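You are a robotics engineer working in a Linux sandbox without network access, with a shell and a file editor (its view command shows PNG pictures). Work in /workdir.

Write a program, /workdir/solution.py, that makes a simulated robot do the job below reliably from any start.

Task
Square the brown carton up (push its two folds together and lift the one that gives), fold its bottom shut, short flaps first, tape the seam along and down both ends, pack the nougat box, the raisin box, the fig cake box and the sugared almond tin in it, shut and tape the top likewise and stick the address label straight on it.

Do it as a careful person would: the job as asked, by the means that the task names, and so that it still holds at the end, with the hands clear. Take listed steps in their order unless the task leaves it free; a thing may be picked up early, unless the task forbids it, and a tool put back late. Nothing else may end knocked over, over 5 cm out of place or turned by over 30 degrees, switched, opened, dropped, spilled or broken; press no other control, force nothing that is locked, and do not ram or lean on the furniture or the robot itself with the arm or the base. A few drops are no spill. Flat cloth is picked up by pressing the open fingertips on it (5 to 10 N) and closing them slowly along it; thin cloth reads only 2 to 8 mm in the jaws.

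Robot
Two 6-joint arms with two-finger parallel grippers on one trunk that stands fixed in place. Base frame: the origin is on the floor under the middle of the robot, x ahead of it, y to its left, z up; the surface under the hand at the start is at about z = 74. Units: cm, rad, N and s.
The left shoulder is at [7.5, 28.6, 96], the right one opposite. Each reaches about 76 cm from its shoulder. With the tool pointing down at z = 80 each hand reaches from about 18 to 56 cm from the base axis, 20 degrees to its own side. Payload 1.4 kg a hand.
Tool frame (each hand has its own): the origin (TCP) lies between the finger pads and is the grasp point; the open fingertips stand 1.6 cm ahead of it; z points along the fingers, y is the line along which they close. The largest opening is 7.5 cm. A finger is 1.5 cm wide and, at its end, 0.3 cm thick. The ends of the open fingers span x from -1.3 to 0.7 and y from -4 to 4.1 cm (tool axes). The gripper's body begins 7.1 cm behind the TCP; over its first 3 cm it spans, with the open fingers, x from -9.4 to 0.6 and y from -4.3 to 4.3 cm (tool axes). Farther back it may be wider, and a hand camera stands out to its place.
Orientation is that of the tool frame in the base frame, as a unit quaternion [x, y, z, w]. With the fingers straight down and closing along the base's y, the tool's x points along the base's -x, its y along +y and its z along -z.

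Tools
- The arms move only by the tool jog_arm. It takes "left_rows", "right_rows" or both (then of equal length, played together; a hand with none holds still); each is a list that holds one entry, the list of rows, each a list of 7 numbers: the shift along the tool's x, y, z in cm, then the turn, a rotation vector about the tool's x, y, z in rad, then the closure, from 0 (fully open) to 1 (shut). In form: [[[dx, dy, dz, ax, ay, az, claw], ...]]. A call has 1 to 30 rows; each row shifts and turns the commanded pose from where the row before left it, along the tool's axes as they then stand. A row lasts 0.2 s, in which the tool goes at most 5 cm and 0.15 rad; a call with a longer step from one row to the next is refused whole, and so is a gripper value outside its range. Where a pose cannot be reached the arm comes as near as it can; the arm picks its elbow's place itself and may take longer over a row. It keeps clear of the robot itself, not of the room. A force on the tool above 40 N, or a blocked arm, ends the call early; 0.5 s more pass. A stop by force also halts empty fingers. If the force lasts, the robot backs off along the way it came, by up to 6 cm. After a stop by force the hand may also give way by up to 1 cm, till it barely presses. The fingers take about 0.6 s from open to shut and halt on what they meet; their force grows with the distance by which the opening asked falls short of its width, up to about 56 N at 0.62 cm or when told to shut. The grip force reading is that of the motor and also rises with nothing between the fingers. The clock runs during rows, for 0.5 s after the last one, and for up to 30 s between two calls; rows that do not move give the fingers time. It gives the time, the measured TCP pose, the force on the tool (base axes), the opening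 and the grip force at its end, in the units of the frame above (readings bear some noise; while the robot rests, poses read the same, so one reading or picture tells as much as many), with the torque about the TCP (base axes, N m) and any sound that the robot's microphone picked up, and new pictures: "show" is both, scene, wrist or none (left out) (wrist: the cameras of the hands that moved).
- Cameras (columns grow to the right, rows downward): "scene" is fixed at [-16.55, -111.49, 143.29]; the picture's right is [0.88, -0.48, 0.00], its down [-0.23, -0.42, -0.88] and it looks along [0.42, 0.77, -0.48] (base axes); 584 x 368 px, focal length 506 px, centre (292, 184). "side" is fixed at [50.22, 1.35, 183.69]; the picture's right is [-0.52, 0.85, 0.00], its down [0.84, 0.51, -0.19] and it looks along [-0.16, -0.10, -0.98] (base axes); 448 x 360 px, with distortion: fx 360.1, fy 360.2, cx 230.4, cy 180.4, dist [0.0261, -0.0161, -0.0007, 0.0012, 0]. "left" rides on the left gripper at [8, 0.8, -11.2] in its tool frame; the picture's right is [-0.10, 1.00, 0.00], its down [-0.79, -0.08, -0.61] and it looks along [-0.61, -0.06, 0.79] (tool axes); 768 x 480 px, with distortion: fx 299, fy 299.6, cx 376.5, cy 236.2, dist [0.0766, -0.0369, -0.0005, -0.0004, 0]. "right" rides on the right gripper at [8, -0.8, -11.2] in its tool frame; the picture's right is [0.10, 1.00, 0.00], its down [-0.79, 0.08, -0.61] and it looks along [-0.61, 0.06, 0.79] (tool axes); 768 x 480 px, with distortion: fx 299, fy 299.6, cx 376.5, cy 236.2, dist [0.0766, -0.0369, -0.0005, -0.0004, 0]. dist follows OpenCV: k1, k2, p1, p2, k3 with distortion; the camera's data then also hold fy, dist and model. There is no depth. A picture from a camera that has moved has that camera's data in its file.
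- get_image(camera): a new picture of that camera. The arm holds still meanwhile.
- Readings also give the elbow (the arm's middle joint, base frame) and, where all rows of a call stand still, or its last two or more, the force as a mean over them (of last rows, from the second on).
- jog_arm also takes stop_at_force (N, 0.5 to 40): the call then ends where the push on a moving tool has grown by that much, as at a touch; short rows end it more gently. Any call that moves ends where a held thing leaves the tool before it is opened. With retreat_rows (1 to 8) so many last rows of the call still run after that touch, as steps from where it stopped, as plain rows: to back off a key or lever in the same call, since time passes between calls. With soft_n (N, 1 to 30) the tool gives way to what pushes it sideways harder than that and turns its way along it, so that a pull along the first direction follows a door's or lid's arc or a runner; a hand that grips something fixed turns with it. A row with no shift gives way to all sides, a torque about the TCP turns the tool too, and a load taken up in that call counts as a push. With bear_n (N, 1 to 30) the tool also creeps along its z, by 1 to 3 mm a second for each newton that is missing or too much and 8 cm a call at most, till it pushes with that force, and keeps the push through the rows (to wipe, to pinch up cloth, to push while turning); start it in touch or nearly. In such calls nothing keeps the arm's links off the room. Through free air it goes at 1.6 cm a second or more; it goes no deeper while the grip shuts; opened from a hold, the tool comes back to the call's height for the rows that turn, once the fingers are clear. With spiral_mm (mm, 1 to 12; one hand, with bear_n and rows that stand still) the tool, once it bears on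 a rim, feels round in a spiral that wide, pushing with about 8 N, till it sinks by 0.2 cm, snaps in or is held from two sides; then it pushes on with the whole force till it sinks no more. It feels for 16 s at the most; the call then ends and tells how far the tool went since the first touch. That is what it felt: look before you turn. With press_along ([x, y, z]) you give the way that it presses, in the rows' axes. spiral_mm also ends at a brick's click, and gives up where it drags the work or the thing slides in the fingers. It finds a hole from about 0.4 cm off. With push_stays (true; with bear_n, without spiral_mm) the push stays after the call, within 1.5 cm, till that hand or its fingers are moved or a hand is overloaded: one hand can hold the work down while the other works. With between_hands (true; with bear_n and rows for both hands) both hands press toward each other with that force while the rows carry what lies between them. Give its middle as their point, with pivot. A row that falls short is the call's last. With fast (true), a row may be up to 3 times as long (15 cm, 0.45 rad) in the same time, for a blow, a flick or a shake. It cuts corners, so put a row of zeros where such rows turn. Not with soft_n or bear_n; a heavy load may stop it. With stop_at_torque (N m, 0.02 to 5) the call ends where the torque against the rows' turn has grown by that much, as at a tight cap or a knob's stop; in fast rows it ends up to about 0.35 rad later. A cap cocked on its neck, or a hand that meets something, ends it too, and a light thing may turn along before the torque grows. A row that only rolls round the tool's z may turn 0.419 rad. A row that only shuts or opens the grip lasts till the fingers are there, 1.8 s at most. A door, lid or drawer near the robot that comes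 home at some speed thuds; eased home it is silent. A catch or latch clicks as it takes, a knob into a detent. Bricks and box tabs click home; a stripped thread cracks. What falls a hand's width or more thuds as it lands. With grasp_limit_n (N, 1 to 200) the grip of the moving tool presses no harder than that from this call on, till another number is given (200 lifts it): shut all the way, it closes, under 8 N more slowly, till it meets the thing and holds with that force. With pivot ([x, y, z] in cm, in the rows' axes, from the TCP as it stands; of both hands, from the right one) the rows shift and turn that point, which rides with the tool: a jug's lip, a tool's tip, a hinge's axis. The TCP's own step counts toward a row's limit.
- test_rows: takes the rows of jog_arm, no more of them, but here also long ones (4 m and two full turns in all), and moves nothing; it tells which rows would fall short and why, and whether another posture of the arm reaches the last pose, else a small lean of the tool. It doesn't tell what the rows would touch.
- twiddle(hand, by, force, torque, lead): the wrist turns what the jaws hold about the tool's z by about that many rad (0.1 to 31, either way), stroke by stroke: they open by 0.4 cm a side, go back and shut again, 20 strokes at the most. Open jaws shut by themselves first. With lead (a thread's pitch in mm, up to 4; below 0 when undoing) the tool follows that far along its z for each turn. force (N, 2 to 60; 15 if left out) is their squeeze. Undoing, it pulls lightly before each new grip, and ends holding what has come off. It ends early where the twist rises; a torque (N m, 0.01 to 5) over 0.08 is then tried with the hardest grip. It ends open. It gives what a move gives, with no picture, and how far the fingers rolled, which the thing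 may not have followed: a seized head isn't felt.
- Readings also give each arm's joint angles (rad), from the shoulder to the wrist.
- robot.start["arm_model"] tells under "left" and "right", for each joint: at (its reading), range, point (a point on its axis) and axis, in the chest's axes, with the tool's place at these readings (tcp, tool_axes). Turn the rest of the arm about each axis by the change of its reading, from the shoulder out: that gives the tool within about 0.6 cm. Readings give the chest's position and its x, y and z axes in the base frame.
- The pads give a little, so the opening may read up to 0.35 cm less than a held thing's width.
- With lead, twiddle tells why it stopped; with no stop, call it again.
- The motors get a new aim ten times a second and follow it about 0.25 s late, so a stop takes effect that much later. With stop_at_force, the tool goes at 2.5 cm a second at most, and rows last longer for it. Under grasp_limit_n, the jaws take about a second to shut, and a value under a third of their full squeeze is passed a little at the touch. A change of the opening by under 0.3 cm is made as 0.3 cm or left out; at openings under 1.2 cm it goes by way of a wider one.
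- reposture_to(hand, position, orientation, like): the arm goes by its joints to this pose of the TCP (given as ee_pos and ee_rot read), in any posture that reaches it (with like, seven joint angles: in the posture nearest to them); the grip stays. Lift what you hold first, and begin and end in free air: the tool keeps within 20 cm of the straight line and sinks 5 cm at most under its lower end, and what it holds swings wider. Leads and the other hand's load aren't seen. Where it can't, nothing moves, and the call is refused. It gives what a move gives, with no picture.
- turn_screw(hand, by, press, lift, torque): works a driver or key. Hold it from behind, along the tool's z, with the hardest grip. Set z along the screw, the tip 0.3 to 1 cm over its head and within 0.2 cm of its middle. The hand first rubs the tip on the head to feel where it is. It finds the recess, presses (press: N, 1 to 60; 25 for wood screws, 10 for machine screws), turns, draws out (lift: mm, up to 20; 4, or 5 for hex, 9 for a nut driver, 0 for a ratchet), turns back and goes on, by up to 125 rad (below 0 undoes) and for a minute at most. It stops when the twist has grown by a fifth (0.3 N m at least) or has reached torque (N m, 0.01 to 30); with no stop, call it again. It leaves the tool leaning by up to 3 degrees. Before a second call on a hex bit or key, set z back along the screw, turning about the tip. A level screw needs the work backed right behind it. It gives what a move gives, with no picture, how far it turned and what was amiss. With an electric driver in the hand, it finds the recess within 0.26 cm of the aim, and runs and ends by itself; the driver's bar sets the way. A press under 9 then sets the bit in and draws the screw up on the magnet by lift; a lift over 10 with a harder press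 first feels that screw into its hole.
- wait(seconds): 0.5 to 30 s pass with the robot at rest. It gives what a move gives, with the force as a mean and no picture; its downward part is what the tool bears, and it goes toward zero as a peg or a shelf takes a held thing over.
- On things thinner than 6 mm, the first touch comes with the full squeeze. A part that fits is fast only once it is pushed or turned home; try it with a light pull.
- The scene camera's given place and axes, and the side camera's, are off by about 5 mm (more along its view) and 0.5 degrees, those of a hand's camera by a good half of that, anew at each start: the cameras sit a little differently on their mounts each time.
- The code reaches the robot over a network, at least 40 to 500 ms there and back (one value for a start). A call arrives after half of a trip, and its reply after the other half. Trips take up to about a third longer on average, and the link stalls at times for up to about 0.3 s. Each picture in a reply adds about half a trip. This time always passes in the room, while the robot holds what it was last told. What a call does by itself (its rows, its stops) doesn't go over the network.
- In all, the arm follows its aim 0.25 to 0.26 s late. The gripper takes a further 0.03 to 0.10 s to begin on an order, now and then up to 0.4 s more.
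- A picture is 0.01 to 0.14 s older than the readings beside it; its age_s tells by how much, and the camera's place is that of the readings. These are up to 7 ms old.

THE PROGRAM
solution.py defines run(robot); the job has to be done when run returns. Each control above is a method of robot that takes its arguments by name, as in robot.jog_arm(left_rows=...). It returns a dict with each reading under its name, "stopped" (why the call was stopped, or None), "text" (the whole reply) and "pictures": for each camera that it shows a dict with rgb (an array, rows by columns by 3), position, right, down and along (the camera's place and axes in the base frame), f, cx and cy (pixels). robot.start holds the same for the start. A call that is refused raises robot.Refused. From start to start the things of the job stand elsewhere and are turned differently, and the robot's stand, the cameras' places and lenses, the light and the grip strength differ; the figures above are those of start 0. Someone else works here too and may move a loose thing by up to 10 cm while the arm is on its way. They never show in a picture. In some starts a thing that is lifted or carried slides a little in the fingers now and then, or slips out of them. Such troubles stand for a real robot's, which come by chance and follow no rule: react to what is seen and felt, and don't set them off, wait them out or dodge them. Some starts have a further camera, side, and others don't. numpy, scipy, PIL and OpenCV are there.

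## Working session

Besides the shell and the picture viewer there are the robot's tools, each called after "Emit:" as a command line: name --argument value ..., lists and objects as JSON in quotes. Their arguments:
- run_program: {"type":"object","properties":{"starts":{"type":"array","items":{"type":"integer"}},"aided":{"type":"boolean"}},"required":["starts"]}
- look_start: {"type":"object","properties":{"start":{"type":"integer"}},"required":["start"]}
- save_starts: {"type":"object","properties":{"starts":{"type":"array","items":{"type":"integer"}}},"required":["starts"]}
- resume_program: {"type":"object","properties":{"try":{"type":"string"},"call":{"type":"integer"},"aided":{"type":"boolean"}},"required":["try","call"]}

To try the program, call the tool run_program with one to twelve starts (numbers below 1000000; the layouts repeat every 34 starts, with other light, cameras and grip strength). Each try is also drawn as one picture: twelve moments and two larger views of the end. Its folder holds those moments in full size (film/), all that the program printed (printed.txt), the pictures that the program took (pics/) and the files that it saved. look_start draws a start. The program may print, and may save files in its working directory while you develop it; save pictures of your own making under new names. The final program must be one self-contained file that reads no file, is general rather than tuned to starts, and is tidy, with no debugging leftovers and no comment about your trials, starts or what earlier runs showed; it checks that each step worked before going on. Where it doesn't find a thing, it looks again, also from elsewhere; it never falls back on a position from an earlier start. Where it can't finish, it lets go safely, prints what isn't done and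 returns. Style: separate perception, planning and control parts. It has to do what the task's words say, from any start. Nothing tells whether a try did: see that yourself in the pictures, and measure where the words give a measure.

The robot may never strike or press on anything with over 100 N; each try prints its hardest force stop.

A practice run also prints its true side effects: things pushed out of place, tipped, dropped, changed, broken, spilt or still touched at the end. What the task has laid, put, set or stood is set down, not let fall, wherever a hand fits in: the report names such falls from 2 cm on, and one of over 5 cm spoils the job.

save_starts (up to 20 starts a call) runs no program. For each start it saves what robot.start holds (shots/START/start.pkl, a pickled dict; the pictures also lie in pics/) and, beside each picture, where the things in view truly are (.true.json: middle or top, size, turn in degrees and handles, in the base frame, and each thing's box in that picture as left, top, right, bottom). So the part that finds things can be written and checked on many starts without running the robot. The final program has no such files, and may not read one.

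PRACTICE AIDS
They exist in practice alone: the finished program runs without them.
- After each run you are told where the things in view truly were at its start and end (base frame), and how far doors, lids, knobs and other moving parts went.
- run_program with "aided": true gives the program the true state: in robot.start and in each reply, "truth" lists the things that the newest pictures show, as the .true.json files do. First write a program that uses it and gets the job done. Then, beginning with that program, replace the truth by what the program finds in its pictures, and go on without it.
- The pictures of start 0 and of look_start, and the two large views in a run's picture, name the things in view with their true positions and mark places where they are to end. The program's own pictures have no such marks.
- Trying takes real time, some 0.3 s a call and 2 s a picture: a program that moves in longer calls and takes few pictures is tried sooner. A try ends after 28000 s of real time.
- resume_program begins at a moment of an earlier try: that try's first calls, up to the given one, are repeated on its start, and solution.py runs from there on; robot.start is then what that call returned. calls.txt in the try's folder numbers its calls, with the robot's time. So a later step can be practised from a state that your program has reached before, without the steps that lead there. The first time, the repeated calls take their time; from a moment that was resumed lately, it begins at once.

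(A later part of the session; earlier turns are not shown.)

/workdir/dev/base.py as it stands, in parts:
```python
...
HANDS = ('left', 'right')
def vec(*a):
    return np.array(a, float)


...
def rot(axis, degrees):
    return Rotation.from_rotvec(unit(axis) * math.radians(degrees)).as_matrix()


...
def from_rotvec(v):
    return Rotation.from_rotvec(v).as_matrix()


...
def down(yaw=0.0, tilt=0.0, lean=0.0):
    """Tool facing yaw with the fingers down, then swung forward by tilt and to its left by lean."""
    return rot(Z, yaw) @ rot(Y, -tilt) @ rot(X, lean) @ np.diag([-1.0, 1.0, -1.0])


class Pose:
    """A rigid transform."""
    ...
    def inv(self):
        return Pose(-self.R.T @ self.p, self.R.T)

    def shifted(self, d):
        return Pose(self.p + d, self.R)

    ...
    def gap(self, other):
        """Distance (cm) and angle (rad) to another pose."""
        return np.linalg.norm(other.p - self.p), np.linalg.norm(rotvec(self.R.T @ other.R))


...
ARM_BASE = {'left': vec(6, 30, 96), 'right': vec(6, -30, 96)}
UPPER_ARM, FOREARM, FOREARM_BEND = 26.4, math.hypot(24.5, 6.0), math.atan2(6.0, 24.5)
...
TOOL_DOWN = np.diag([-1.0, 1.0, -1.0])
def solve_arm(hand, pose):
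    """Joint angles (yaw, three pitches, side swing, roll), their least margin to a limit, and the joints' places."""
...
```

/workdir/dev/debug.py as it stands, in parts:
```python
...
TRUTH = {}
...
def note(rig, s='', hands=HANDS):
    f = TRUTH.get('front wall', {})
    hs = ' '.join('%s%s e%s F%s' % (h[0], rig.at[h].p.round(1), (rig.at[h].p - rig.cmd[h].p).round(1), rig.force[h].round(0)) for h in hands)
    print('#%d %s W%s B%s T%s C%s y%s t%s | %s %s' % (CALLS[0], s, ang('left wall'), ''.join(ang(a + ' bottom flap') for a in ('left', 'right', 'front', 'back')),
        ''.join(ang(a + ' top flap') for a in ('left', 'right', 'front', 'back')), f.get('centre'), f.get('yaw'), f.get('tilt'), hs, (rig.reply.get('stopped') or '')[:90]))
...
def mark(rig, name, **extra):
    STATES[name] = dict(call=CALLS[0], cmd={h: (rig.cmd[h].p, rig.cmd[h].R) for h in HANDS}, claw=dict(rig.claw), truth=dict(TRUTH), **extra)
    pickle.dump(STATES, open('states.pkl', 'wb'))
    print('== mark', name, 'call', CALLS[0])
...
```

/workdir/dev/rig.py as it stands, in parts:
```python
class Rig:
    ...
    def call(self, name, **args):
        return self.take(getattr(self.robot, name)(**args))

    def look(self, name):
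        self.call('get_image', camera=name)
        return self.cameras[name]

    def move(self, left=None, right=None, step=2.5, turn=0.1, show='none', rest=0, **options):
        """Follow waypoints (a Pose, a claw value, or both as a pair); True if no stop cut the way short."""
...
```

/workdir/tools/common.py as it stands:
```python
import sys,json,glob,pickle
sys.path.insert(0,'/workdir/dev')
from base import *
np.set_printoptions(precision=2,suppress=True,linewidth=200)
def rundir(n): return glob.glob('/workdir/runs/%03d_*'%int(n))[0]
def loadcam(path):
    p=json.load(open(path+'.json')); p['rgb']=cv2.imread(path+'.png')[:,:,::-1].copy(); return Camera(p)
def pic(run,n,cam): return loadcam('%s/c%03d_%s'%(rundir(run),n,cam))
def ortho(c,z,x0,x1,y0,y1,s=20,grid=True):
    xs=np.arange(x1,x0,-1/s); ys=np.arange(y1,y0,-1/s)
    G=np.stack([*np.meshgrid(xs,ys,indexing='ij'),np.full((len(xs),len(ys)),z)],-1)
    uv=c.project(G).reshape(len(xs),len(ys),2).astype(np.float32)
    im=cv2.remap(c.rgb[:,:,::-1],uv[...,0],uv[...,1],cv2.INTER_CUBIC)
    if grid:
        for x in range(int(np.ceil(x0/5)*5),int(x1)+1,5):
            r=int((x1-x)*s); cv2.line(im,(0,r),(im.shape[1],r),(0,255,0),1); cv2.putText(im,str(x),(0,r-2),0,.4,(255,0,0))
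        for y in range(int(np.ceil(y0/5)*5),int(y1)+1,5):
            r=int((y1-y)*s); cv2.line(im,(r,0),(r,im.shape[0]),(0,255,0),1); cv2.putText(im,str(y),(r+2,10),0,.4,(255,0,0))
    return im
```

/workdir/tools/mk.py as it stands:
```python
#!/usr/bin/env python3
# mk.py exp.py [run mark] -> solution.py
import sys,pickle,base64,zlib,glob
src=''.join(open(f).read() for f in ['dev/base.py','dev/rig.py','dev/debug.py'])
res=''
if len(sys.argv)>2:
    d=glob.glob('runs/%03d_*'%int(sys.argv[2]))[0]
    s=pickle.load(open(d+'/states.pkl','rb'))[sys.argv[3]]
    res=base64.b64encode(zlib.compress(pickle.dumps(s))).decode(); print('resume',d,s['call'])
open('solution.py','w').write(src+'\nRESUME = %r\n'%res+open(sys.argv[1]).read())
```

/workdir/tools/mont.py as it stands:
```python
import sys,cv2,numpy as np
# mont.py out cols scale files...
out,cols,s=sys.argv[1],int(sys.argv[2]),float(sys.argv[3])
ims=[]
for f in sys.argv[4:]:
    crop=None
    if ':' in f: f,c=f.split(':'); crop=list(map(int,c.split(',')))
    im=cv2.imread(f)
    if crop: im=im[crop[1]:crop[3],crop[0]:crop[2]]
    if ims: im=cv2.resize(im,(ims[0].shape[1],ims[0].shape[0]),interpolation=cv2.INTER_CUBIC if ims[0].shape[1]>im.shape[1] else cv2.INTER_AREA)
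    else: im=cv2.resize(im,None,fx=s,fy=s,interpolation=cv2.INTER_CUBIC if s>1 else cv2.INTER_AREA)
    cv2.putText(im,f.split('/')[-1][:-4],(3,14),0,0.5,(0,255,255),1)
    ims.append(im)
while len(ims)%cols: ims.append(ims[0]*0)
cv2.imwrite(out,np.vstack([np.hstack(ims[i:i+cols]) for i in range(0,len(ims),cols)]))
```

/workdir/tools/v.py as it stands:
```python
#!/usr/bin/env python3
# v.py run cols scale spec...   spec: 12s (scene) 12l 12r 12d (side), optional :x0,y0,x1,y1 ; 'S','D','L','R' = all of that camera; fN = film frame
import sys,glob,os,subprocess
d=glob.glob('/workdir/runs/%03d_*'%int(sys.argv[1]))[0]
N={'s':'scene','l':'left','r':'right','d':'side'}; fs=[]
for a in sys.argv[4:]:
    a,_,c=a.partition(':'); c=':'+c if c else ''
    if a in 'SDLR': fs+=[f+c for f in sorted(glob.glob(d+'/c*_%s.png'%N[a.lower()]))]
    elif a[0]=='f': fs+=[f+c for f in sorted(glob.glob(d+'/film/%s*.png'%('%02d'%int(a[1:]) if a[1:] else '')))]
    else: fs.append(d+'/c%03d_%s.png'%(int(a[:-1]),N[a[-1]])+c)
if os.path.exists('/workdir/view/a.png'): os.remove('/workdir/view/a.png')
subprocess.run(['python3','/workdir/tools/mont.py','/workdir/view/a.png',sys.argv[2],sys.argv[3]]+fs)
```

Emit:
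run_program --starts '[8]' --aided true

```text
start 8: the program ran to its end; ended at 29 s after 16 calls; force stops 0; side effects: none; picture: runs/008_start8/film.png
truly, at the start (base frame, cm): brown carton middle [44.7, -4.5, 74.2], turned -90.0 degrees; nougat box middle [39.6, 37.1, 75.2], turned -98.0 degrees; brown carton inside top [40.5, -4.5, 81.8], turned -90.0 degrees; raisin box middle [32.9, 23.4, 75.8], turned 22.0 degrees; fig cake box middle [29.1, 12.1, 75.5], turned 95.0 degrees; sugared almond tin middle [50.3, 34.2, 76.9], turned -42.0 degrees; address label middle [55.2, 23.0, 81.5], turned -90.0 degrees; brown carton front bottom flap middle [36.1, -4.5, 74.2], turned to 0.0 degrees (shut 90.0, open 0.0); brown carton left bottom flap middle [36.5, -1.0, 74.8], turned to 0.0 degrees (shut 90.0, open 0.0); brown carton back bottom flap middle [36.1, -19.5, 75.1], turned to 0.0 degrees (shut 90.0, open 0.0); brown carton left wall middle [44.7, -1.0, 74.8], turned to 2.0 degrees (shut 90.0, open 0.0); brown carton right bottom flap middle [36.5, -23.0, 74.4], turned to -0.0 degrees (shut 90.0, open 0.0); label feeder middle [57.8, 23.0, 77.7], turned -90.0 degrees; brown carton back wall middle [44.7, -19.5, 75.1], turned to 178.0 degrees (shut 90.0, open 0.0); brown carton right wall middle [44.7, -23.0, 74.4], turned to 2.0 degrees (shut 90.0, open 0.0); brown carton left top flap middle [52.9, -1.0, 74.8], turned to 0.0 degrees (shut 90.0, open 0.0)
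truly, at the end (base frame, cm): brown carton middle [44.5, -3.2, 74.2], turned -92.0 degrees; nougat box middle [39.6, 37.1, 75.2], turned -98.0 degrees; brown carton inside top [40.3, -3.1, 81.9], turned -92.0 degrees; raisin box middle [32.9, 23.4, 75.8], turned 22.0 degrees; fig cake box middle [29.1, 12.1, 75.5], turned 95.0 degrees; sugared almond tin middle [50.3, 34.2, 76.9], turned -42.0 degrees; address label middle [55.2, 23.0, 81.5], turned -90.0 degrees; brown carton left wall middle [44.6, 0.3, 74.8], turned to 2.0 degrees (shut 90.0, open 0.0); brown carton left bottom flap middle [36.4, 0.6, 74.8], turned to 0.3 degrees (shut 90.0, open 0.0); brown carton left top flap middle [52.9, 0.0, 74.8], turned to 0.3 degrees (shut 90.0, open 0.0); brown carton front bottom flap middle [35.9, -2.9, 74.2], turned to -0.0 degrees (shut 90.0, open 0.0); brown carton right wall middle [43.9, -21.7, 74.4], turned to 2.0 degrees (shut 90.0, open 0.0); brown carton front top flap middle [53.2, -3.5, 74.2], turned to -0.0 degrees (shut 90.0, open 0.0); brown carton right bottom flap middle [35.6, -21.4, 74.4], turned to -0.0 degrees (shut 90.0, open 0.0); brown carton back wall middle [44.0, -18.2, 75.1], turned to 178.0 degrees (shut 90.0, open 0.0); brown carton right top flap middle [52.1, -22.0, 74.4], turned to -0.0 degrees (shut 90.0, open 0.0)
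truly, parts that move: brown carton front bottom flap turns from 90 (shut) to 0 (open) degrees: 0 at the start, 0 to 0 on the way, -0 at the end; brown carton left bottom flap turns from 90 (shut) to 0 (open) degrees: 0 at the start, 0 to 0.3 on the way, 0.3 at the end; brown carton back bottom flap turns from 90 (shut) to 0 (open) degrees: 0 at the start, 0 to 0.4 on the way, 0.4 at the end; brown carton left wall turns from 90 (shut) to 0 (open) degrees: 2 at the start, 2 to 2 on the way, 2 at the end; brown carton right bottom flap turns from 90 (shut) to 0 (open) degrees: -0 at the start, -0 to -0 on the way, -0 at the end; brown carton back wall turns from 90 (shut) to 0 (open) degrees: 178 at the start, 178 to 178 on the way, 178 at the end; brown carton right wall turns from 90 (shut) to 0 (open) degrees: 2 at the start, 2 to 2 on the way, 2 at the end; brown carton left top flap turns from 90 (shut) to 0 (open) degrees: 0 at the start, 0 to 0.3 on the way, 0.3 at the end
#3 down W   2 B   0  -0   0   0 T   0  ?   ?   ?  C[44.7, -4.5, 74.2] y-90.0 t0 | l[42.6  8.8 75.9] e[0.3 0.1 0.8] F[-1.  1.  3.] r[ 42.7 -33.   75.8] e[ 0.4 -0.3  0.7] F[-1. -1.  3.] 
#4 touch W   2 B   0  -0   0   0 T   0  ?   ?   ?  C[44.7, -4.5, 74.2] y-90.0 t0 | l[42.6  7.3 75.9] e[0.2 0.7 0.8] F[-0.  0.  1.] r[ 42.9 -32.1  75.8] e[ 0.5 -1.4  0.7] F[-1. -3.  5.] 
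== mark touch call 4
#5 push W   2 B   0  -0   0   0 T   0  ?   ?   ?  C[44.7, -4.5, 74.2] y-90.0 t0 | l[42.4  7.  75.9] e[0.1 0.4 0.8] F[-2.  0.  2.] r[ 42.9 -32.   75.8] e[ 0.5 -1.8  0.7] F[-0. -6.  8.] 
#6 push W   2 B   0  -0   0   0 T   0  ?   ?   ?  C[44.7, -4.2, 74.2] y-90.0 t0 | l[42.4  7.  75.9] e[0.1 0.4 0.8] F[-2.  2.  4.] r[ 42.9 -31.2  75.9] e[ 0.6 -1.5  0.3] F[ 1. -4.  3.] 
#7 push W   2 B   0  -0   0   0 T   0  ?   ?   ?  C[44.7, -3.9, 74.2] y-90.0 t0 | l[42.4  7.  75.9] e[0.1 0.4 0.8] F[-2.  3.  5.] r[ 42.9 -30.9  76. ] e[ 0.5 -1.5 -0.4] F[ 2. -6. -1.] 
#8 push W   2 B   0  -0  -0   0 T   0  ?   ?   ?  C[44.7, -3.9, 74.4] y-90.0 t1 | l[42.4  7.  75.9] e[0.1 0.4 0.8] F[-3.  2.  6.] r[ 42.8 -30.8  76.7] e[ 0.5 -1.7 -0.7] F[ 2. -4. -1.] 
#9 arc 20 W   2 B   0  -0  -0   0 T   0  ?   ?   ?  C[44.7, -3.9, 74.8] y-90.0 t3 | r[ 42.9 -30.6  78.3] e[ 0.6 -2.3 -0.9] F[ 1. -5. -0.] 
#10 arc 30 W   2 B   0  -0  -0   0 T   0  -0  ?   ?  C[44.7, -3.9, 75.4] y-90.0 t7 | r[ 42.7 -30.2  80.3] e[ 0.4 -2.9 -1.1] F[ 0. -7. -0.] 
#11 arc 45 W   2 B   0  -0  -0   0 T   0  -0  ?   ?  C[44.8, -3.7, 76.3] y-90.0 t11 | r[ 43.1 -29.5  83.2] e[ 0.7 -4.4 -1.1] F[-0. -9.  1.] 
#12 arc 60 W   2 B   0  -0  -0   0 T   0  -0  ?   ?  C[45.0, -3.4, 76.9] y-89.0 t14 | r[ 43.5 -28.5  85.4] e[ 1.2 -6.3 -1.1] F[  0. -14.   3.] 
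#13 arc 75 W   2 B   0  -0  -0   0 T   0  -0  ?   ?  C[45.3, -2.9, 77.4] y-88.0 t17 | r[ 44.4 -27.3  87.1] e[ 2.1 -8.5 -0.8] F[ -1. -18.   4.] 
#14 arc 90 W   2 B   0  -0  -0   0 T   0  -0  ?   ?  C[45.6, -2.4, 77.7] y-86.0 t18 | r[ 45.3 -26.2  87.8] e[  3.  -11.   -0.6] F[  1. -21.   6.] 
== mark square call 14
#15 free W   2 B   0  -0  -0   0 T   0  -0~  -0  ?  C[44.5, -3.2, 74.2] y-92.0 t0 | l[42.6  7.9 75.9] e[0.3 1.2 0.8] F[-2.  5.  8.] r[ 42.1 -29.2  88.4] e[-0.2 -0.  -0. ] F[-1.  1. -0.] 
#16 wait W   2 B   0  -0  -0   0 T   0  -0~  -0  ?  C[44.5, -3.2, 74.2] y-92.0 t0 | l[42.6  7.8 75.9] e[0.3 1.2 0.8] F[-1.  4.  5.] r[ 42.2 -29.2  88.4] e[-0.1 -0.1 -0. ] F[-2.  1.  0.]
```

```bash
cd /workdir
cat > dev/exp.py <<'E'
def tip(p, R): return Pose(vec(*p) - R[:, 2] * 1.6, R)
def experiment(rig, s):
    cx, A, C = 47.8, 1.3, -35.7
    B = A - 22
    RL, RR = down(-10, 20, 0), down(0, 15, 40)
    rig.move(left=(tip((cx, A + 1.5, 88), RL), 1), right=(tip((cx, C - 1.5, 88), RR), 1))
    rig.move(left=tip((cx, A + 1.5, 76), RL), right=tip((cx, C - 1.5, 76), RR))
    rig.move(left=tip((cx, A + 1.5, 74), RL), right=tip((cx, C - 1.5, 74), RR), step=0.5)
    note(rig, 'down')
    rig.move(left=tip((cx, A - .5, 74), RL), right=tip((cx, C + .5, 74), RR), step=0.5, show='both')
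    note(rig, 'touch')
    mark(rig, 'touch')
    for d, h in [(1.5, 0), (2.5, 0.3), (3.5, 0.6), (4.5, 1), (5.5, 1.5), (6.5, 2), (7.5, 2.5)]:
        rig.move(left=tip((cx, A - d, 73.8), RL), right=tip((cx, C + d, 74 + h), RR), step=0.5)
        note(rig, 'push')
        if TRUTH['left wall']['now'] > 10: break
    rig.look('scene')
E
python3 tools/mk.py dev/exp.py
```

```text
(no output)
```

Emit:
run_program --starts '[5]' --aided true

```text
start 5: the program ran to its end; ended at 16 s after 12 calls; force stops 0; side effects: pc carton right is still touched; pc carton left is still touched; picture: runs/009_start5/film.png
truly, at the start (base frame, cm): nougat box middle [41.8, 35.7, 75.2], turned -58.0 degrees; brown carton inside top [44.6, -9.7, 81.8], turned -90.0 degrees; raisin box middle [30.8, 22.4, 75.8], turned -41.0 degrees; fig cake box middle [29.8, 9.6, 75.5], turned 7.0 degrees; sugared almond tin middle [39.2, 10.0, 76.9], turned -3.0 degrees; address label middle [50.0, 14.5, 81.5], turned -67.0 degrees; brown carton front bottom flap middle [40.2, -9.8, 74.2], turned to 0.0 degrees (shut 90.0, open 0.0); brown carton left bottom flap middle [40.5, -6.2, 74.8], turned to 0.0 degrees (shut 90.0, open 0.0); brown carton back bottom flap middle [40.3, -24.7, 75.1], turned to 0.0 degrees (shut 90.0, open 0.0); brown carton right bottom flap middle [40.7, -28.3, 74.4], turned to -0.0 degrees (shut 90.0, open 0.0); brown carton left wall middle [48.8, -6.2, 74.8], turned to 2.0 degrees (shut 90.0, open 0.0); label feeder middle [52.4, 15.5, 77.7], turned -67.0 degrees; brown carton back wall middle [48.9, -24.7, 75.1], turned to 178.0 degrees (shut 90.0, open 0.0); brown carton right wall middle [48.9, -28.2, 74.4], turned to 2.0 degrees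 (shut 90.0, open 0.0); brown carton left top flap middle [57.0, -6.2, 74.8], turned to 0.0 degrees (shut 90.0, open 0.0); brown carton front top flap middle [57.4, -9.7, 74.2], turned to 0.0 degrees (shut 90.0, open 0.0)
truly, at the end (base frame, cm): brown carton middle [49.5, -9.4, 74.4], turned -86.0 degrees; nougat box middle [41.8, 35.7, 75.2], turned -58.0 degrees; brown carton inside top [45.3, -9.5, 82.1], turned -86.0 degrees; raisin box middle [30.8, 22.4, 75.8], turned -41.0 degrees; fig cake box middle [29.8, 9.6, 75.5], turned 7.0 degrees; sugared almond tin middle [39.2, 10.0, 76.9], turned -3.0 degrees; address label middle [50.0, 14.5, 81.5], turned -67.0 degrees; brown carton left wall middle [49.3, -5.9, 75.0], turned to 2.0 degrees (shut 90.0, open 0.0); brown carton right wall middle [50.7, -27.9, 75.0], turned to 2.0 degrees (shut 90.0, open 0.0); brown carton left bottom flap middle [41.1, -6.4, 75.0], turned to 0.0 degrees (shut 90.0, open 0.0); brown carton right bottom flap middle [42.4, -28.4, 75.0], turned to -0.0 degrees (shut 90.0, open 0.0); brown carton back wall middle [50.4, -24.3, 75.6], turned to 178.0 degrees (shut 90.0, open 0.0); brown carton left top flap middle [57.5, -5.4, 75.0], turned to 0.0 degrees (shut 90.0, open 0.0); brown carton front bottom flap middle [40.9, -9.9, 74.4], turned to 0.0 degrees (shut 90.0, open 0.0); brown carton back bottom flap middle [41.8, -24.9, 75.6], turned to 0.0 degrees (shut 90.0, open 0.0); brown carton front top flap middle [58.1, -8.9, 74.4], turned to 0.0 degrees (shut 90.0, open 0.0)
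truly, parts that move: brown carton front bottom flap turns from 90 (shut) to 0 (open) degrees: 0 at the start, 0 to 0 on the way, 0 at the end; brown carton left bottom flap turns from 90 (shut) to 0 (open) degrees: 0 at the start, 0 to 0 on the way, 0 at the end; brown carton back bottom flap turns from 90 (shut) to 0 (open) degrees: 0 at the start, 0 to 0 on the way, 0 at the end; brown carton right bottom flap turns from 90 (shut) to 0 (open) degrees: -0 at the start, -0 to -0 on the way, -0 at the end; brown carton left wall turns from 90 (shut) to 0 (open) degrees: 2 at the start, 2 to 2 on the way, 2 at the end; brown carton back wall turns from 90 (shut) to 0 (open) degrees: 178 at the start, 178 to 178 on the way, 178 at the end; brown carton right wall turns from 90 (shut) to 0 (open) degrees: 2 at the start, 2 to 2 on the way, 2 at the end; brown carton left top flap turns from 90 (shut) to 0 (open) degrees: 0 at the start, 0 to 0 on the way, 0 at the end
#3 down W   2 B   0  -0   0   0 T   0  ?    0~  ?  CNone yNone tNone | l[47.5  2.6 76.4] e[ 0.2 -0.3  0.9] F[ 1.  0. -0.] r[ 47.5 -38.3  75.8] e[-0.  -0.1  0.6] F[-0.  1.  0.] 
#4 touch W   2 B   0  -0   0   0 T   0  ?    0  ?  C[48.8, -10.2, 74.2] y-90.0 t0 | l[47.5  1.2 75.9] e[0.2 0.3 0.4] F[-2.  2.  1.] r[ 47.3 -37.4  75. ] e[-0.2 -1.1 -0.2] F[-0. -4.  2.] 
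== mark touch call 4
#5 push W   2 B   0  -0   0   0 T   0  ?    0  ?  C[48.8, -10.2, 74.2] y-89.0 t0 | l[47.5  1.  75.7] e[0.2 1.1 0.4] F[-2.  3.  1.] r[ 47.5 -37.   75. ] e[ 0.  -1.8 -0.2] F[ 1. -7.  1.] 
#6 push W   2 B   0  -0   0   0 T   0  ?    0  ?  C[48.9, -10.1, 74.2] y-89.0 t0 | l[47.4  1.  75.7] e[0.2 2.1 0.4] F[-2.  5.  2.] r[ 47.6 -36.8  75. ] e[ 0.2 -2.5 -0.5] F[ 0. -7.  2.] 
#7 push W   2 B   0  -0   0   0 T   0  ?    0  ?  C[49.0, -9.9, 74.2] y-89.0 t0 | l[47.4  1.1 75.7] e[0.2 3.2 0.4] F[-2.  7.  2.] r[ 47.9 -36.4  75.1] e[ 0.4 -3.2 -0.7] F[ 0. -8.  1.] 
#8 push W   2 B   0  -0   0   0 T   0  ?    0  ?  C[49.1, -9.7, 74.2] y-88.0 t0 | l[47.5  1.2 75.7] e[0.2 4.3 0.4] F[-3.  8.  4.] r[ 48.3 -36.2  75.2] e[ 0.8 -4.  -1. ] F[  2. -10.   1.] 
#9 push W   2 B   0  -0   0   0 T   0  ?    0  ?  C[49.2, -9.6, 74.2] y-88.0 t0 | l[47.5  1.1 75.8] e[0.2 5.2 0.5] F[-2. 10.  4.] r[ 48.5 -36.   75.3] e[ 1.  -4.8 -1.4] F[  2. -10.  -0.] 
#10 push W   2 B   0  -0   0   0 T   0  ?    0  ?  C[49.4, -9.5, 74.3] y-87.0 t1 | l[47.5  1.2 75.8] e[0.2 6.3 0.5] F[-3. 13.  4.] r[ 49.2 -35.7  75.5] e[ 1.7 -5.5 -1.7] F[  2. -12.  -2.] 
#11 push W   2 B   0  -0   0   0 T   0  ?    0  ?  C[49.5, -9.4, 74.4] y-86.0 t1 | l[47.5  1.2 75.9] e[0.2 7.3 0.6] F[-3. 13.  5.] r[ 49.5 -35.5  75.9] e[ 2.  -6.3 -1.8] F[  2. -13.   0.]
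```

```bash
cd /workdir; python3 tools/v.py 9 3 2.2 4l:230,110,530,310 4r:230,110,530,310 12s:230,150,440,290
```

```text
(no output)
```

View /workdir/view/a.png

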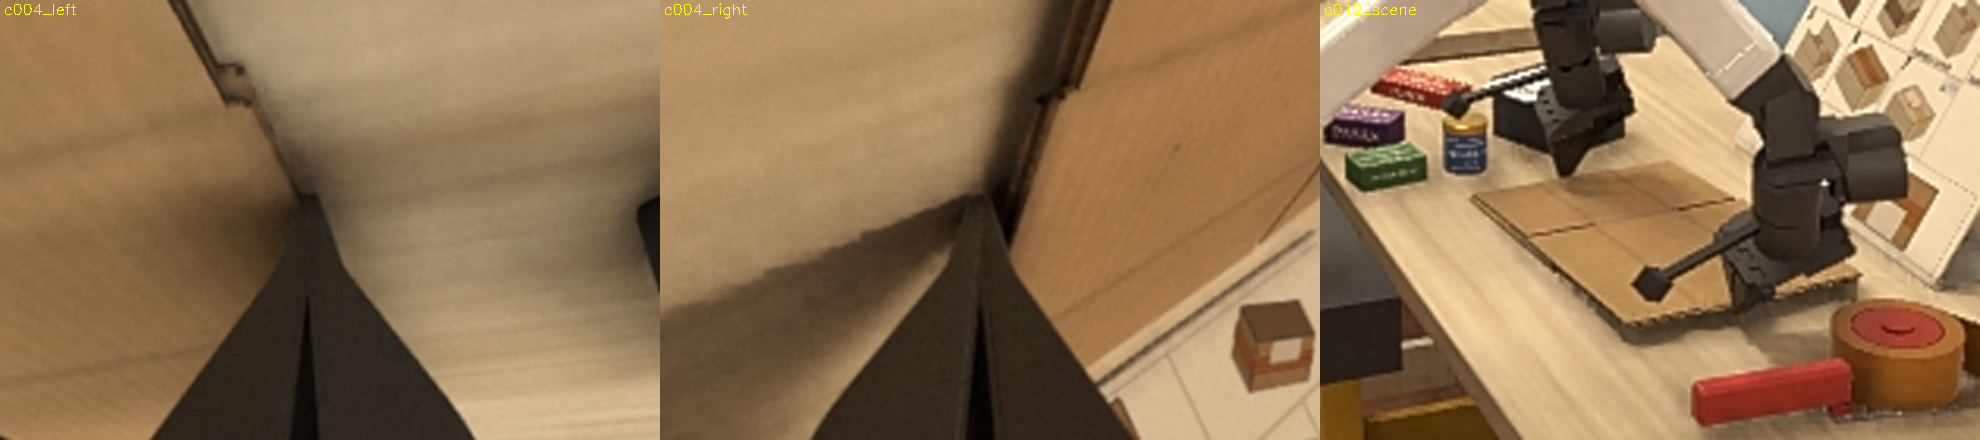

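```bash
cd /workdir; cat > dev/exp.py <<'E'
def tip(p, R): return Pose(vec(*p) - R[:, 2] * 1.6, R)
def experiment(rig, s):
    for F in [10, 15, 20, 25, 30, 30]:
        mid = rig.at['right'].inv() @ ((rig.at['left'].p + rig.at['right'].p) / 2)
        rows = [[[0, 0, 0, 0, 0, 0, 1]] * 10]
        rig.call('jog_arm', left_rows=rows, right_rows=rows, between_hands=True, bear_n=F, pivot=mid.tolist())
        note(rig, 'F %d' % F)
        print('    ', rig.at['left'].R[:, 2], rig.at['right'].R[:, 2], rig.reply['text'].split('\n')[-1][:200])
        if TRUTH['left wall']['now'] > 10: break
    rig.look('scene')
E
python3 tools/mk.py dev/exp.py 9 touch
```

```text
resume runs/009_start5 4
```

Emit:
resume_program --try "009_start5" --call 4 --aided true

```text
start 5: the program ran to its end; ended at 19 s after 7 calls; force stops 0; side effects: pc carton left is still touched; pc carton right is still touched; picture: runs/010_start5/film.png
truly, at the start (base frame, cm): nougat box middle [41.8, 35.7, 75.2], turned -58.0 degrees; brown carton inside top [44.6, -9.7, 81.8], turned -90.0 degrees; raisin box middle [30.8, 22.4, 75.8], turned -41.0 degrees; fig cake box middle [29.8, 9.6, 75.5], turned 7.0 degrees; sugared almond tin middle [39.2, 10.0, 76.9], turned -3.0 degrees; address label middle [50.0, 14.5, 81.5], turned -67.0 degrees; brown carton front bottom flap middle [40.2, -9.8, 74.2], turned to 0.0 degrees (shut 90.0, open 0.0); brown carton left bottom flap middle [40.5, -6.2, 74.8], turned to 0.0 degrees (shut 90.0, open 0.0); brown carton back bottom flap middle [40.3, -24.7, 75.1], turned to 0.0 degrees (shut 90.0, open 0.0); brown carton right bottom flap middle [40.7, -28.3, 74.4], turned to -0.0 degrees (shut 90.0, open 0.0); brown carton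 left wall middle [48.8, -6.2, 74.8], turned to 2.0 degrees (shut 90.0, open 0.0); label feeder middle [52.4, 15.5, 77.7], turned -67.0 degrees; brown carton back wall middle [48.9, -24.7, 75.1], turned to 178.0 degrees (shut 90.0, open 0.0); brown carton right wall middle [48.9, -28.2, 74.4], turned to 2.0 degrees (shut 90.0, open 0.0); brown carton left top flap middle [57.0, -6.2, 74.8], turned to 0.0 degrees (shut 90.0, open 0.0); brown carton front top flap middle [57.4, -9.7, 74.2], turned to 0.0 degrees (shut 90.0, open 0.0)
truly, at the end (base frame, cm): brown carton middle [49.3, -9.9, 74.2], turned -90.0 degrees; nougat box middle [41.8, 35.7, 75.2], turned -58.0 degrees; brown carton inside top [45.1, -9.9, 81.8], turned -90.0 degrees; raisin box middle [30.8, 22.4, 75.8], turned -41.0 degrees; fig cake box middle [29.8, 9.6, 75.5], turned 7.0 degrees; sugared almond tin middle [39.2, 10.0, 76.9], turned -3.0 degrees; address label middle [50.0, 14.5, 81.5], turned -67.0 degrees; brown carton left wall middle [49.3, -6.4, 74.8], turned to 2.0 degrees (shut 90.0, open 0.0); brown carton right wall middle [49.4, -28.4, 74.4], turned to 2.0 degrees (shut 90.0, open 0.0); brown carton left bottom flap middle [41.0, -6.4, 74.8], turned to 0.0 degrees (shut 90.0, open 0.0); brown carton right bottom flap middle [41.1, -28.5, 74.4], turned to -0.0 degrees (shut 90.0, open 0.0); brown carton back wall middle [49.4, -24.9, 75.1], turned to 178.0 degrees (shut 90.0, open 0.0); brown carton left top flap middle [57.5, -6.4, 74.8], turned to 0.0 degrees (shut 90.0, open 0.0); brown carton front bottom flap middle [40.7, -10.0, 74.2], turned to 0.0 degrees (shut 90.0, open 0.0); brown carton back bottom flap middle [40.7, -24.9, 75.1], turned to 0.0 degrees (shut 90.0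, open 0.0); brown carton front top flap middle [57.9, -9.9, 74.2], turned to 0.0 degrees (shut 90.0, open 0.0)
truly, parts that move: brown carton front bottom flap turns from 90 (shut) to 0 (open) degrees: 0 at the start, 0 to 0 on the way, 0 at the end; brown carton left bottom flap turns from 90 (shut) to 0 (open) degrees: 0 at the start, 0 to 0 on the way, 0 at the end; brown carton back bottom flap turns from 90 (shut) to 0 (open) degrees: 0 at the start, 0 to 0 on the way, 0 at the end; brown carton right bottom flap turns from 90 (shut) to 0 (open) degrees: -0 at the start, -0 to -0 on the way, -0 at the end; brown carton left wall turns from 90 (shut) to 0 (open) degrees: 2 at the start, 2 to 2 on the way, 2 at the end; brown carton back wall turns from 90 (shut) to 0 (open) degrees: 178 at the start, 178 to 178 on the way, 178 at the end; brown carton right wall turns from 90 (shut) to 0 (open) degrees: 2 at the start, 2 to 2 on the way, 2 at the end; brown carton left top flap turns from 90 (shut) to 0 (open) degrees: 0 at the start, 0 to 0 on the way, 0 at the end
#5 F 10 W   2 B   0  -0   0   0 T   0  ?    0  ?  C[48.9, -10.2, 74.2] y-89.0 t0 | l[47.4  0.9 75.7] e[ 0.2 -0.   0.2] F[-2.  6.  2.] r[ 47.5 -36.8  75. ] e[ 0.  -0.6 -0.2] F[-1. -9.  3.] 
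     [ 0.33  0.01 -0.95] [ 0.23  0.59 -0.78] chest axes: [[1.0, 0.0, 0.0001], [0.0, 1.0, 0.0], [-0.0001, 0.0, 1.0]]
#6 F 15 W   2 B   0  -0   0   0 T   0  ?    0  ?  C[48.9, -10.1, 74.2] y-89.0 t0 | l[47.4  0.7 75.8] e[ 0.2 -0.2  0.3] F[-2. 10.  2.] r[ 47.7 -36.5  75.1] e[ 0.2 -0.2 -0.1] F[ -3. -15.   6.] 
     [ 0.31  0.1  -0.95] [ 0.24  0.52 -0.82] chest axes: [[1.0, 0.0, 0.0003], [0.0, 1.0, 0.0], [-0.0003, 0.0, 1.0]]
#7 F 20 W   2 B   0  -0   0   0 T   0  ?    0  ?  C[48.9, -10.1, 74.2] y-89.0 t0 | l[47.5  0.5 75.9] e[ 0.2 -0.4  0.4] F[-4. 14.  5.] r[ 47.8 -36.1  75.2] e[0.3 0.1 0. ] F[ -5. -20.  10.] 
     [ 0.29  0.19 -0.94] [ 0.25  0.44 -0.86] chest axes: [[1.0, 0.0, 0.0004], [0.0, 1.0, 0.0], [-0.0004, 0.0, 1.0]]
#8 F 25 W   2 B   0  -0   0   0 T   0  ?    0  ?  C[49.2, -10.0, 74.2] y-90.0 t0 | l[47.7  0.4 76. ] e[ 0.5 -0.5  0.5] F[-0. 15.  6.] r[ 47.9 -35.9  75.3] e[0.4 0.4 0.1] F[ -7. -23.  13.] 
     [ 0.28  0.25 -0.93] [ 0.26  0.38 -0.89] chest axes: [[1.0, 0.0, 0.0005], [0.0, 1.0, 0.0], [-0.0005, 0.0, 1.0]]
#9 F 30 W   2 B   0  -0   0   0 T   0  ?    0  ?  C[49.3, -10.0, 74.2] y-90.0 t0 | l[47.7  0.5 76.2] e[ 0.5 -0.4  0.7] F[-1. 14.  6.] r[ 48.  -35.8  75.3] e[0.6 0.4 0.1] F[ -6. -23.  13.] 
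     [ 0.28  0.25 -0.93] [ 0.26  0.36 -0.89] chest axes: [[1.0, 0.0, 0.0005], [0.0, 1.0, 0.0], [-0.0005, 0.0, 1.0]]
#10 F 30 W   2 B   0  -0   0   0 T   0  ?    0  ?  C[49.3, -9.9, 74.2] y-90.0 t0 | l[47.5  0.7 76. ] e[ 0.2 -0.2  0.5] F[-1. 15.  4.] r[ 48.1 -35.6  75.3] e[0.6 0.6 0.1] F[ -7. -23.  13.] 
     [ 0.27  0.27 -0.92] [ 0.27  0.35 -0.9 ] chest axes: [[1.0, 0.0, 0.0005], [0.0, 1.0, 0.0], [-0.0005, 0.0, 1.0]]
```

```bash
cd /workdir; cat > dev/exp.py <<'E'
def campose(p, R, h='right'): return Pose(vec(*p) - R @ vec(8, -0.8, -11.2), R)
def experiment(rig, s):
    rig.move(left=Pose((30, 35, 98), down(0)))
    for p, yaw, tilt in [((38, -39, 77.5), 20, 50), ((33, -22, 77.2), 0, 52), ((33, -4, 77.5), -10, 50)]:
        P = campose(p, down(yaw, tilt))
        print(solve_arm('right', P)[:2])
        rig.move(right=(P.shifted(Z * 8), 0))
        rig.move(right=P, rest=2, show='wrist')
        rig.move(right=P.shifted(Z * 8))
    P = campose((47, -42, 77.5), down(80, 45))
    print(solve_arm('right', P)[:2])
    rig.move(right=(P.shifted(Z * 8), 0))
    rig.move(right=P, rest=2, show='wrist')
E
python3 tools/mk.py dev/exp.py
```

```text
(no output)
```

Emit:
run_program --starts '[5]' --aided true

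```text
start 5: the program ran to its end; ended at 25 s after 12 calls; force stops 0; side effects: pc carton back is still touched; picture: runs/011_start5/film.png
truly, at the start (base frame, cm): nougat box middle [41.8, 35.7, 75.2], turned -58.0 degrees; brown carton inside top [44.6, -9.7, 81.8], turned -90.0 degrees; raisin box middle [30.8, 22.4, 75.8], turned -41.0 degrees; fig cake box middle [29.8, 9.6, 75.5], turned 7.0 degrees; sugared almond tin middle [39.2, 10.0, 76.9], turned -3.0 degrees; address label middle [50.0, 14.5, 81.5], turned -67.0 degrees; brown carton front bottom flap middle [40.2, -9.8, 74.2], turned to 0.0 degrees (shut 90.0, open 0.0); brown carton left bottom flap middle [40.5, -6.2, 74.8], turned to 0.0 degrees (shut 90.0, open 0.0); brown carton back bottom flap middle [40.3, -24.7, 75.1], turned to 0.0 degrees (shut 90.0, open 0.0); brown carton right bottom flap middle [40.7, -28.3, 74.4], turned to -0.0 degrees (shut 90.0, open 0.0); brown carton left wall middle [48.8, -6.2, 74.8], turned to 2.0 degrees (shut 90.0, open 0.0); label feeder middle [52.4, 15.5, 77.7], turned -67.0 degrees; brown carton back wall middle [48.9, -24.7, 75.1], turned to 178.0 degrees (shut 90.0, open 0.0); brown carton right wall middle [48.9, -28.2, 74.4], turned to 2.0 degrees (shut 90.0, open 0.0); brown carton left top flap middle [57.0, -6.2, 74.8], turned to 0.0 degrees (shut 90.0, open 0.0); brown carton front top flap middle [57.4, -9.7, 74.2], turned to 0.0 degrees (shut 90.0, open 0.0)
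truly, at the end (base frame, cm): nougat box middle [41.8, 35.7, 75.2], turned -58.0 degrees; brown carton inside top [44.5, -10.1, 82.2], turned -89.0 degrees; raisin box middle [30.8, 22.4, 75.8], turned -41.0 degrees; fig cake box middle [29.8, 9.6, 75.5], turned 7.0 degrees; sugared almond tin middle [39.2, 10.0, 76.9], turned -3.0 degrees; address label middle [50.0, 14.5, 81.5], turned -67.0 degrees; brown carton right wall middle [49.0, -28.3, 74.2], turned to 2.0 degrees (shut 90.0, open 0.0); brown carton back wall middle [48.9, -24.8, 74.9], turned to 178.0 degrees (shut 90.0, open 0.0); brown carton right bottom flap middle [40.7, -28.3, 74.2], turned to 0.0 degrees (shut 90.0, open 0.0); brown carton right top flap middle [57.2, -28.1, 74.2], turned to 0.0 degrees (shut 90.0, open 0.0); brown carton back bottom flap middle [40.3, -24.9, 74.9], turned to 0.0 degrees (shut 90.0, open 0.0); brown carton back top flap middle [57.6, -24.7, 74.9], turned to 0.0 degrees (shut 90.0, open 0.0); brown carton front bottom flap middle [40.1, -9.9, 74.6], turned to 0.0 degrees (shut 90.0, open 0.0); brown carton front top flap middle [57.4, -9.6, 74.6], turned to 0.0 degrees (shut 90.0, open 0.0); brown carton left wall middle [48.7, -6.3, 75.3], turned to 2.0 degrees (shut 90.0, open 0.0); red tape gun middle [52.6, -51.3, 76.9], turned -3.0 degrees
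truly, parts that move: brown carton front bottom flap turns from 90 (shut) to 0 (open) degrees: 0 at the start, 0 to 0 on the way, 0 at the end; brown carton left bottom flap turns from 90 (shut) to 0 (open) degrees: 0 at the start, 0 to 0 on the way, 0 at the end; brown carton back bottom flap turns from 90 (shut) to 0 (open) degrees: 0 at the start, 0 to 0 on the way, 0 at the end; brown carton right bottom flap turns from 90 (shut) to 0 (open) degrees: -0 at the start, -0 to -0 on the way, 0 at the end; brown carton left wall turns from 90 (shut) to 0 (open) degrees: 2 at the start, 2 to 2 on the way, 2 at the end; brown carton back wall turns from 90 (shut) to 0 (open) degrees: 178 at the start, 178 to 178 on the way, 178 at the end; brown carton right wall turns from 90 (shut) to 0 (open) degrees: 2 at the start, 2 to 2 on the way, 2 at the end; brown carton left top flap turns from 90 (shut) to 0 (open) degrees: 0 at the start, 0 to 0 on the way, 0 at the end
(array([-0.19,  0.63,  2.2 , -0.49,  0.41,  0.37]), np.float64(0.8465185210021584))
(array([ 0.28,  0.57,  2.42, -0.73, -0.22, -0.18]), np.float64(0.6293076695167232))
(array([ 0.7 ,  0.73,  1.95, -0.19, -0.63, -0.66]), np.float64(0.900516130510332))
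(array([-0.17,  0.86,  1.63,  0.65,  0.79,  1.56]), np.float64(0.4870251927611722))
```

```bash
cd /workdir; python3 tools/v.py 11 2 1.25 R:0,0,768,340
```

```text
(no output)
```

View /workdir/view/a.png

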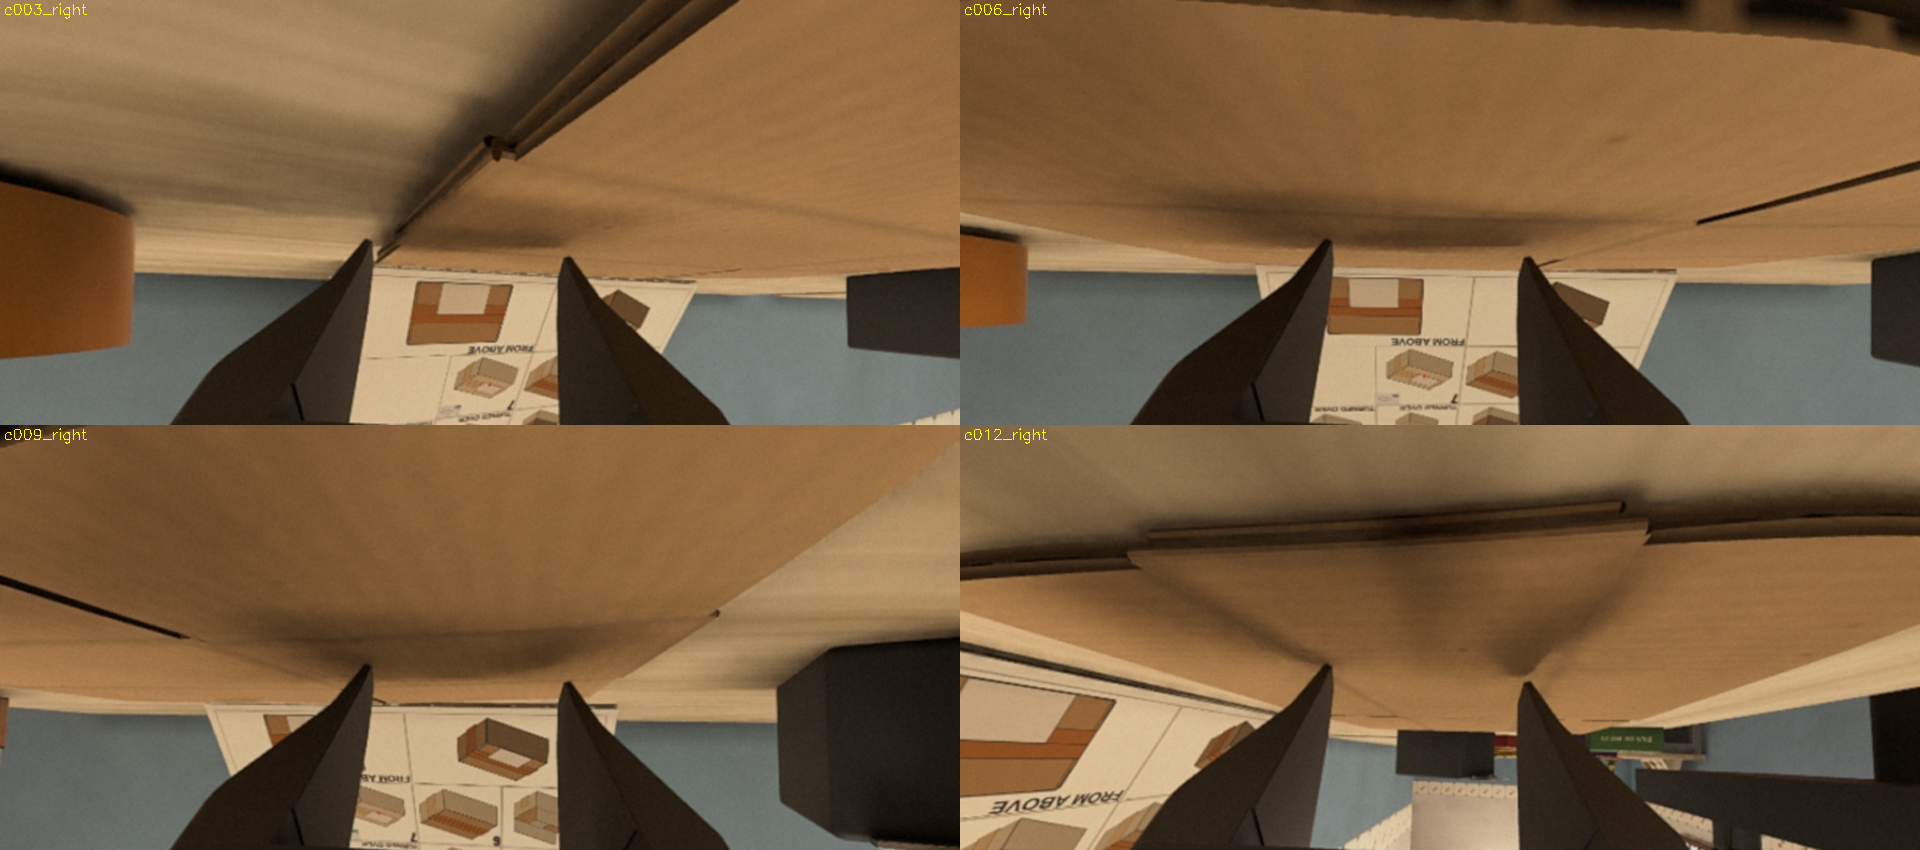

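```bash
cd /workdir; python3 - <<'E'
import cv2,numpy as np
a=cv2.imread('runs/011_start5/c003_right.png')[70:190,330:490][::-1,::-1]
b=cv2.imread('runs/011_start5/c012_right.png')[40:115,490:590][::-1,::-1]
c=cv2.imread('runs/011_start5/c012_right.png')[60:135,110:210][::-1,::-1]
cv2.imwrite('view/a.png',np.hstack([(255*(cv2.resize(x,(560,420),interpolation=cv2.INTER_CUBIC)/255.)**.6).astype(np.uint8) for x in (a,b,c)]))
E
```

```text
(no output)
```

View /workdir/view/a.png

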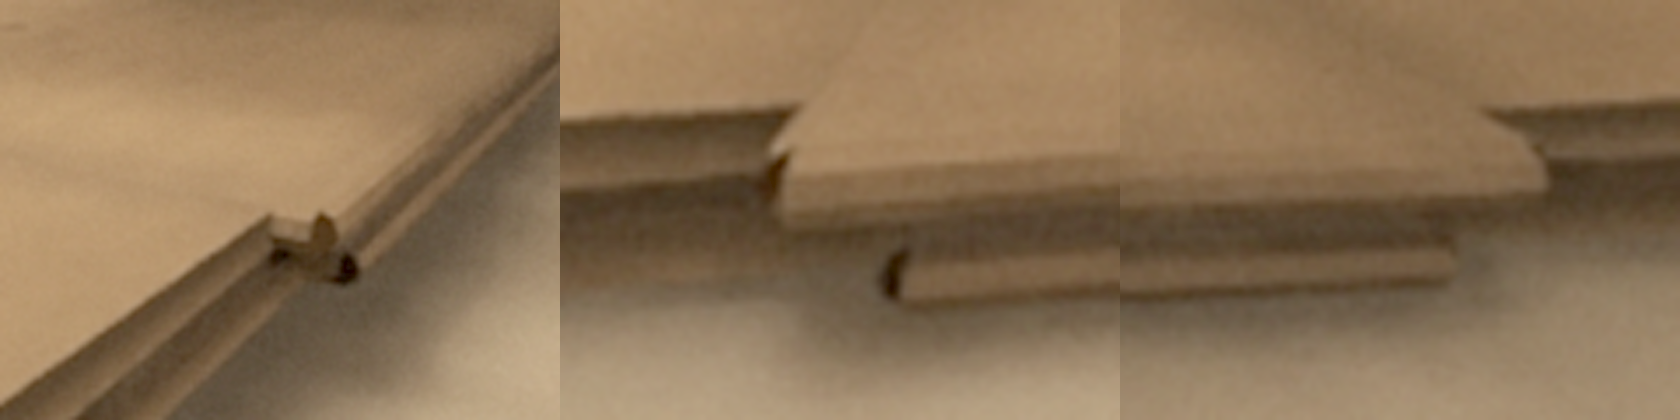

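```bash
cd /workdir
cat >> dev/base.py <<'E'


def joint_axes(hand, q):
    """Axes of the six joints, a point on each, and the tool's pose."""
    R = rot(Z, math.degrees(q[0]))
    side, out = R[:, 1], R[:, 0]
    shoulder = ARM_BASE[hand] + 2 * out
    elbow = shoulder + UPPER_ARM * (out * math.sin(q[1]) + Z * math.cos(q[1]))
    a = q[1] + q[2] - FOREARM_BEND
    joint4 = elbow + FOREARM * (out * math.sin(a) + Z * math.cos(a))
    R = R @ from_rotvec(Y * (q[1] + q[2] + q[3] - math.pi))
    wrist, swing_axis = joint4 - 7.4 * R[:, 2], R[:, 0]
    R = R @ from_rotvec(X * q[4]) @ from_rotvec(Z * q[5])
    tool = Pose(wrist, R @ TOOL_DOWN) @ Pose((4.4, 0, 16.63))
    return (np.array([Z, side, side, side, swing_axis, R[:, 2]]),
            np.array([ARM_BASE[hand], shoulder, elbow, joint4, wrist, wrist]), tool)
E
python3 - <<'E'
import sys; sys.path.insert(0,'tools')
from common import *
D=[]
for run in (6,8,9):
    L=pickle.load(open(rundir(run)+'/log.pkl','rb'))
    st=pickle.load(open('shots/%s/start.pkl'%rundir(run).split('start')[1],'rb'))
    P=lambda r,h: Pose(r[h+'_ee_pos'],Rotation.from_quat(r[h+'_ee_rot']).as_matrix())
    cmd={h:P(st,h) for h in HANDS}
    for r in L:
        if r['name']!='jog_arm': continue
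        for h in HANDS:
            for row in r['args'].get(h+'_rows',[[]])[0]: cmd[h]=cmd[h]@Pose(row[:3],from_rotvec(row[3:6]))
            q=solve_arm(h,P(r,h))[0]; qc=solve_arm(h,cmd[h])[0]
            A,O,T=joint_axes(h,q); assert T.gap(P(r,h))[0]<1e-3
            F=np.array(r[h+'_contact_force']); M=np.array(r[h+'_torque'])
            tau=np.einsum('ij,ij->i',A,np.cross(T.p-O,F)/100+M)
            D.append((q-qc,tau))
D=np.array(D)
for j in range(6):
    x,y=D[:,0,j],D[:,1,j]; k=(x@y)/(x@x); print(j+1,'k',round(k,1),'rms',np.std(y-k*x).round(2),'range',x.min().round(3),x.max().round(3))
E
```

```text
1 k 71.4 rms 0.37 range -0.12 0.06
2 k 67.7 rms 1.15 range -0.075 0.018
3 k 52.6 rms 0.51 range -0.031 0.031
4 k 14.5 rms 0.37 range -0.087 0.158
5 k 11.0 rms 0.18 range -0.381 0.141
6 k 9.3 rms 0.07 range -0.047 0.115
```

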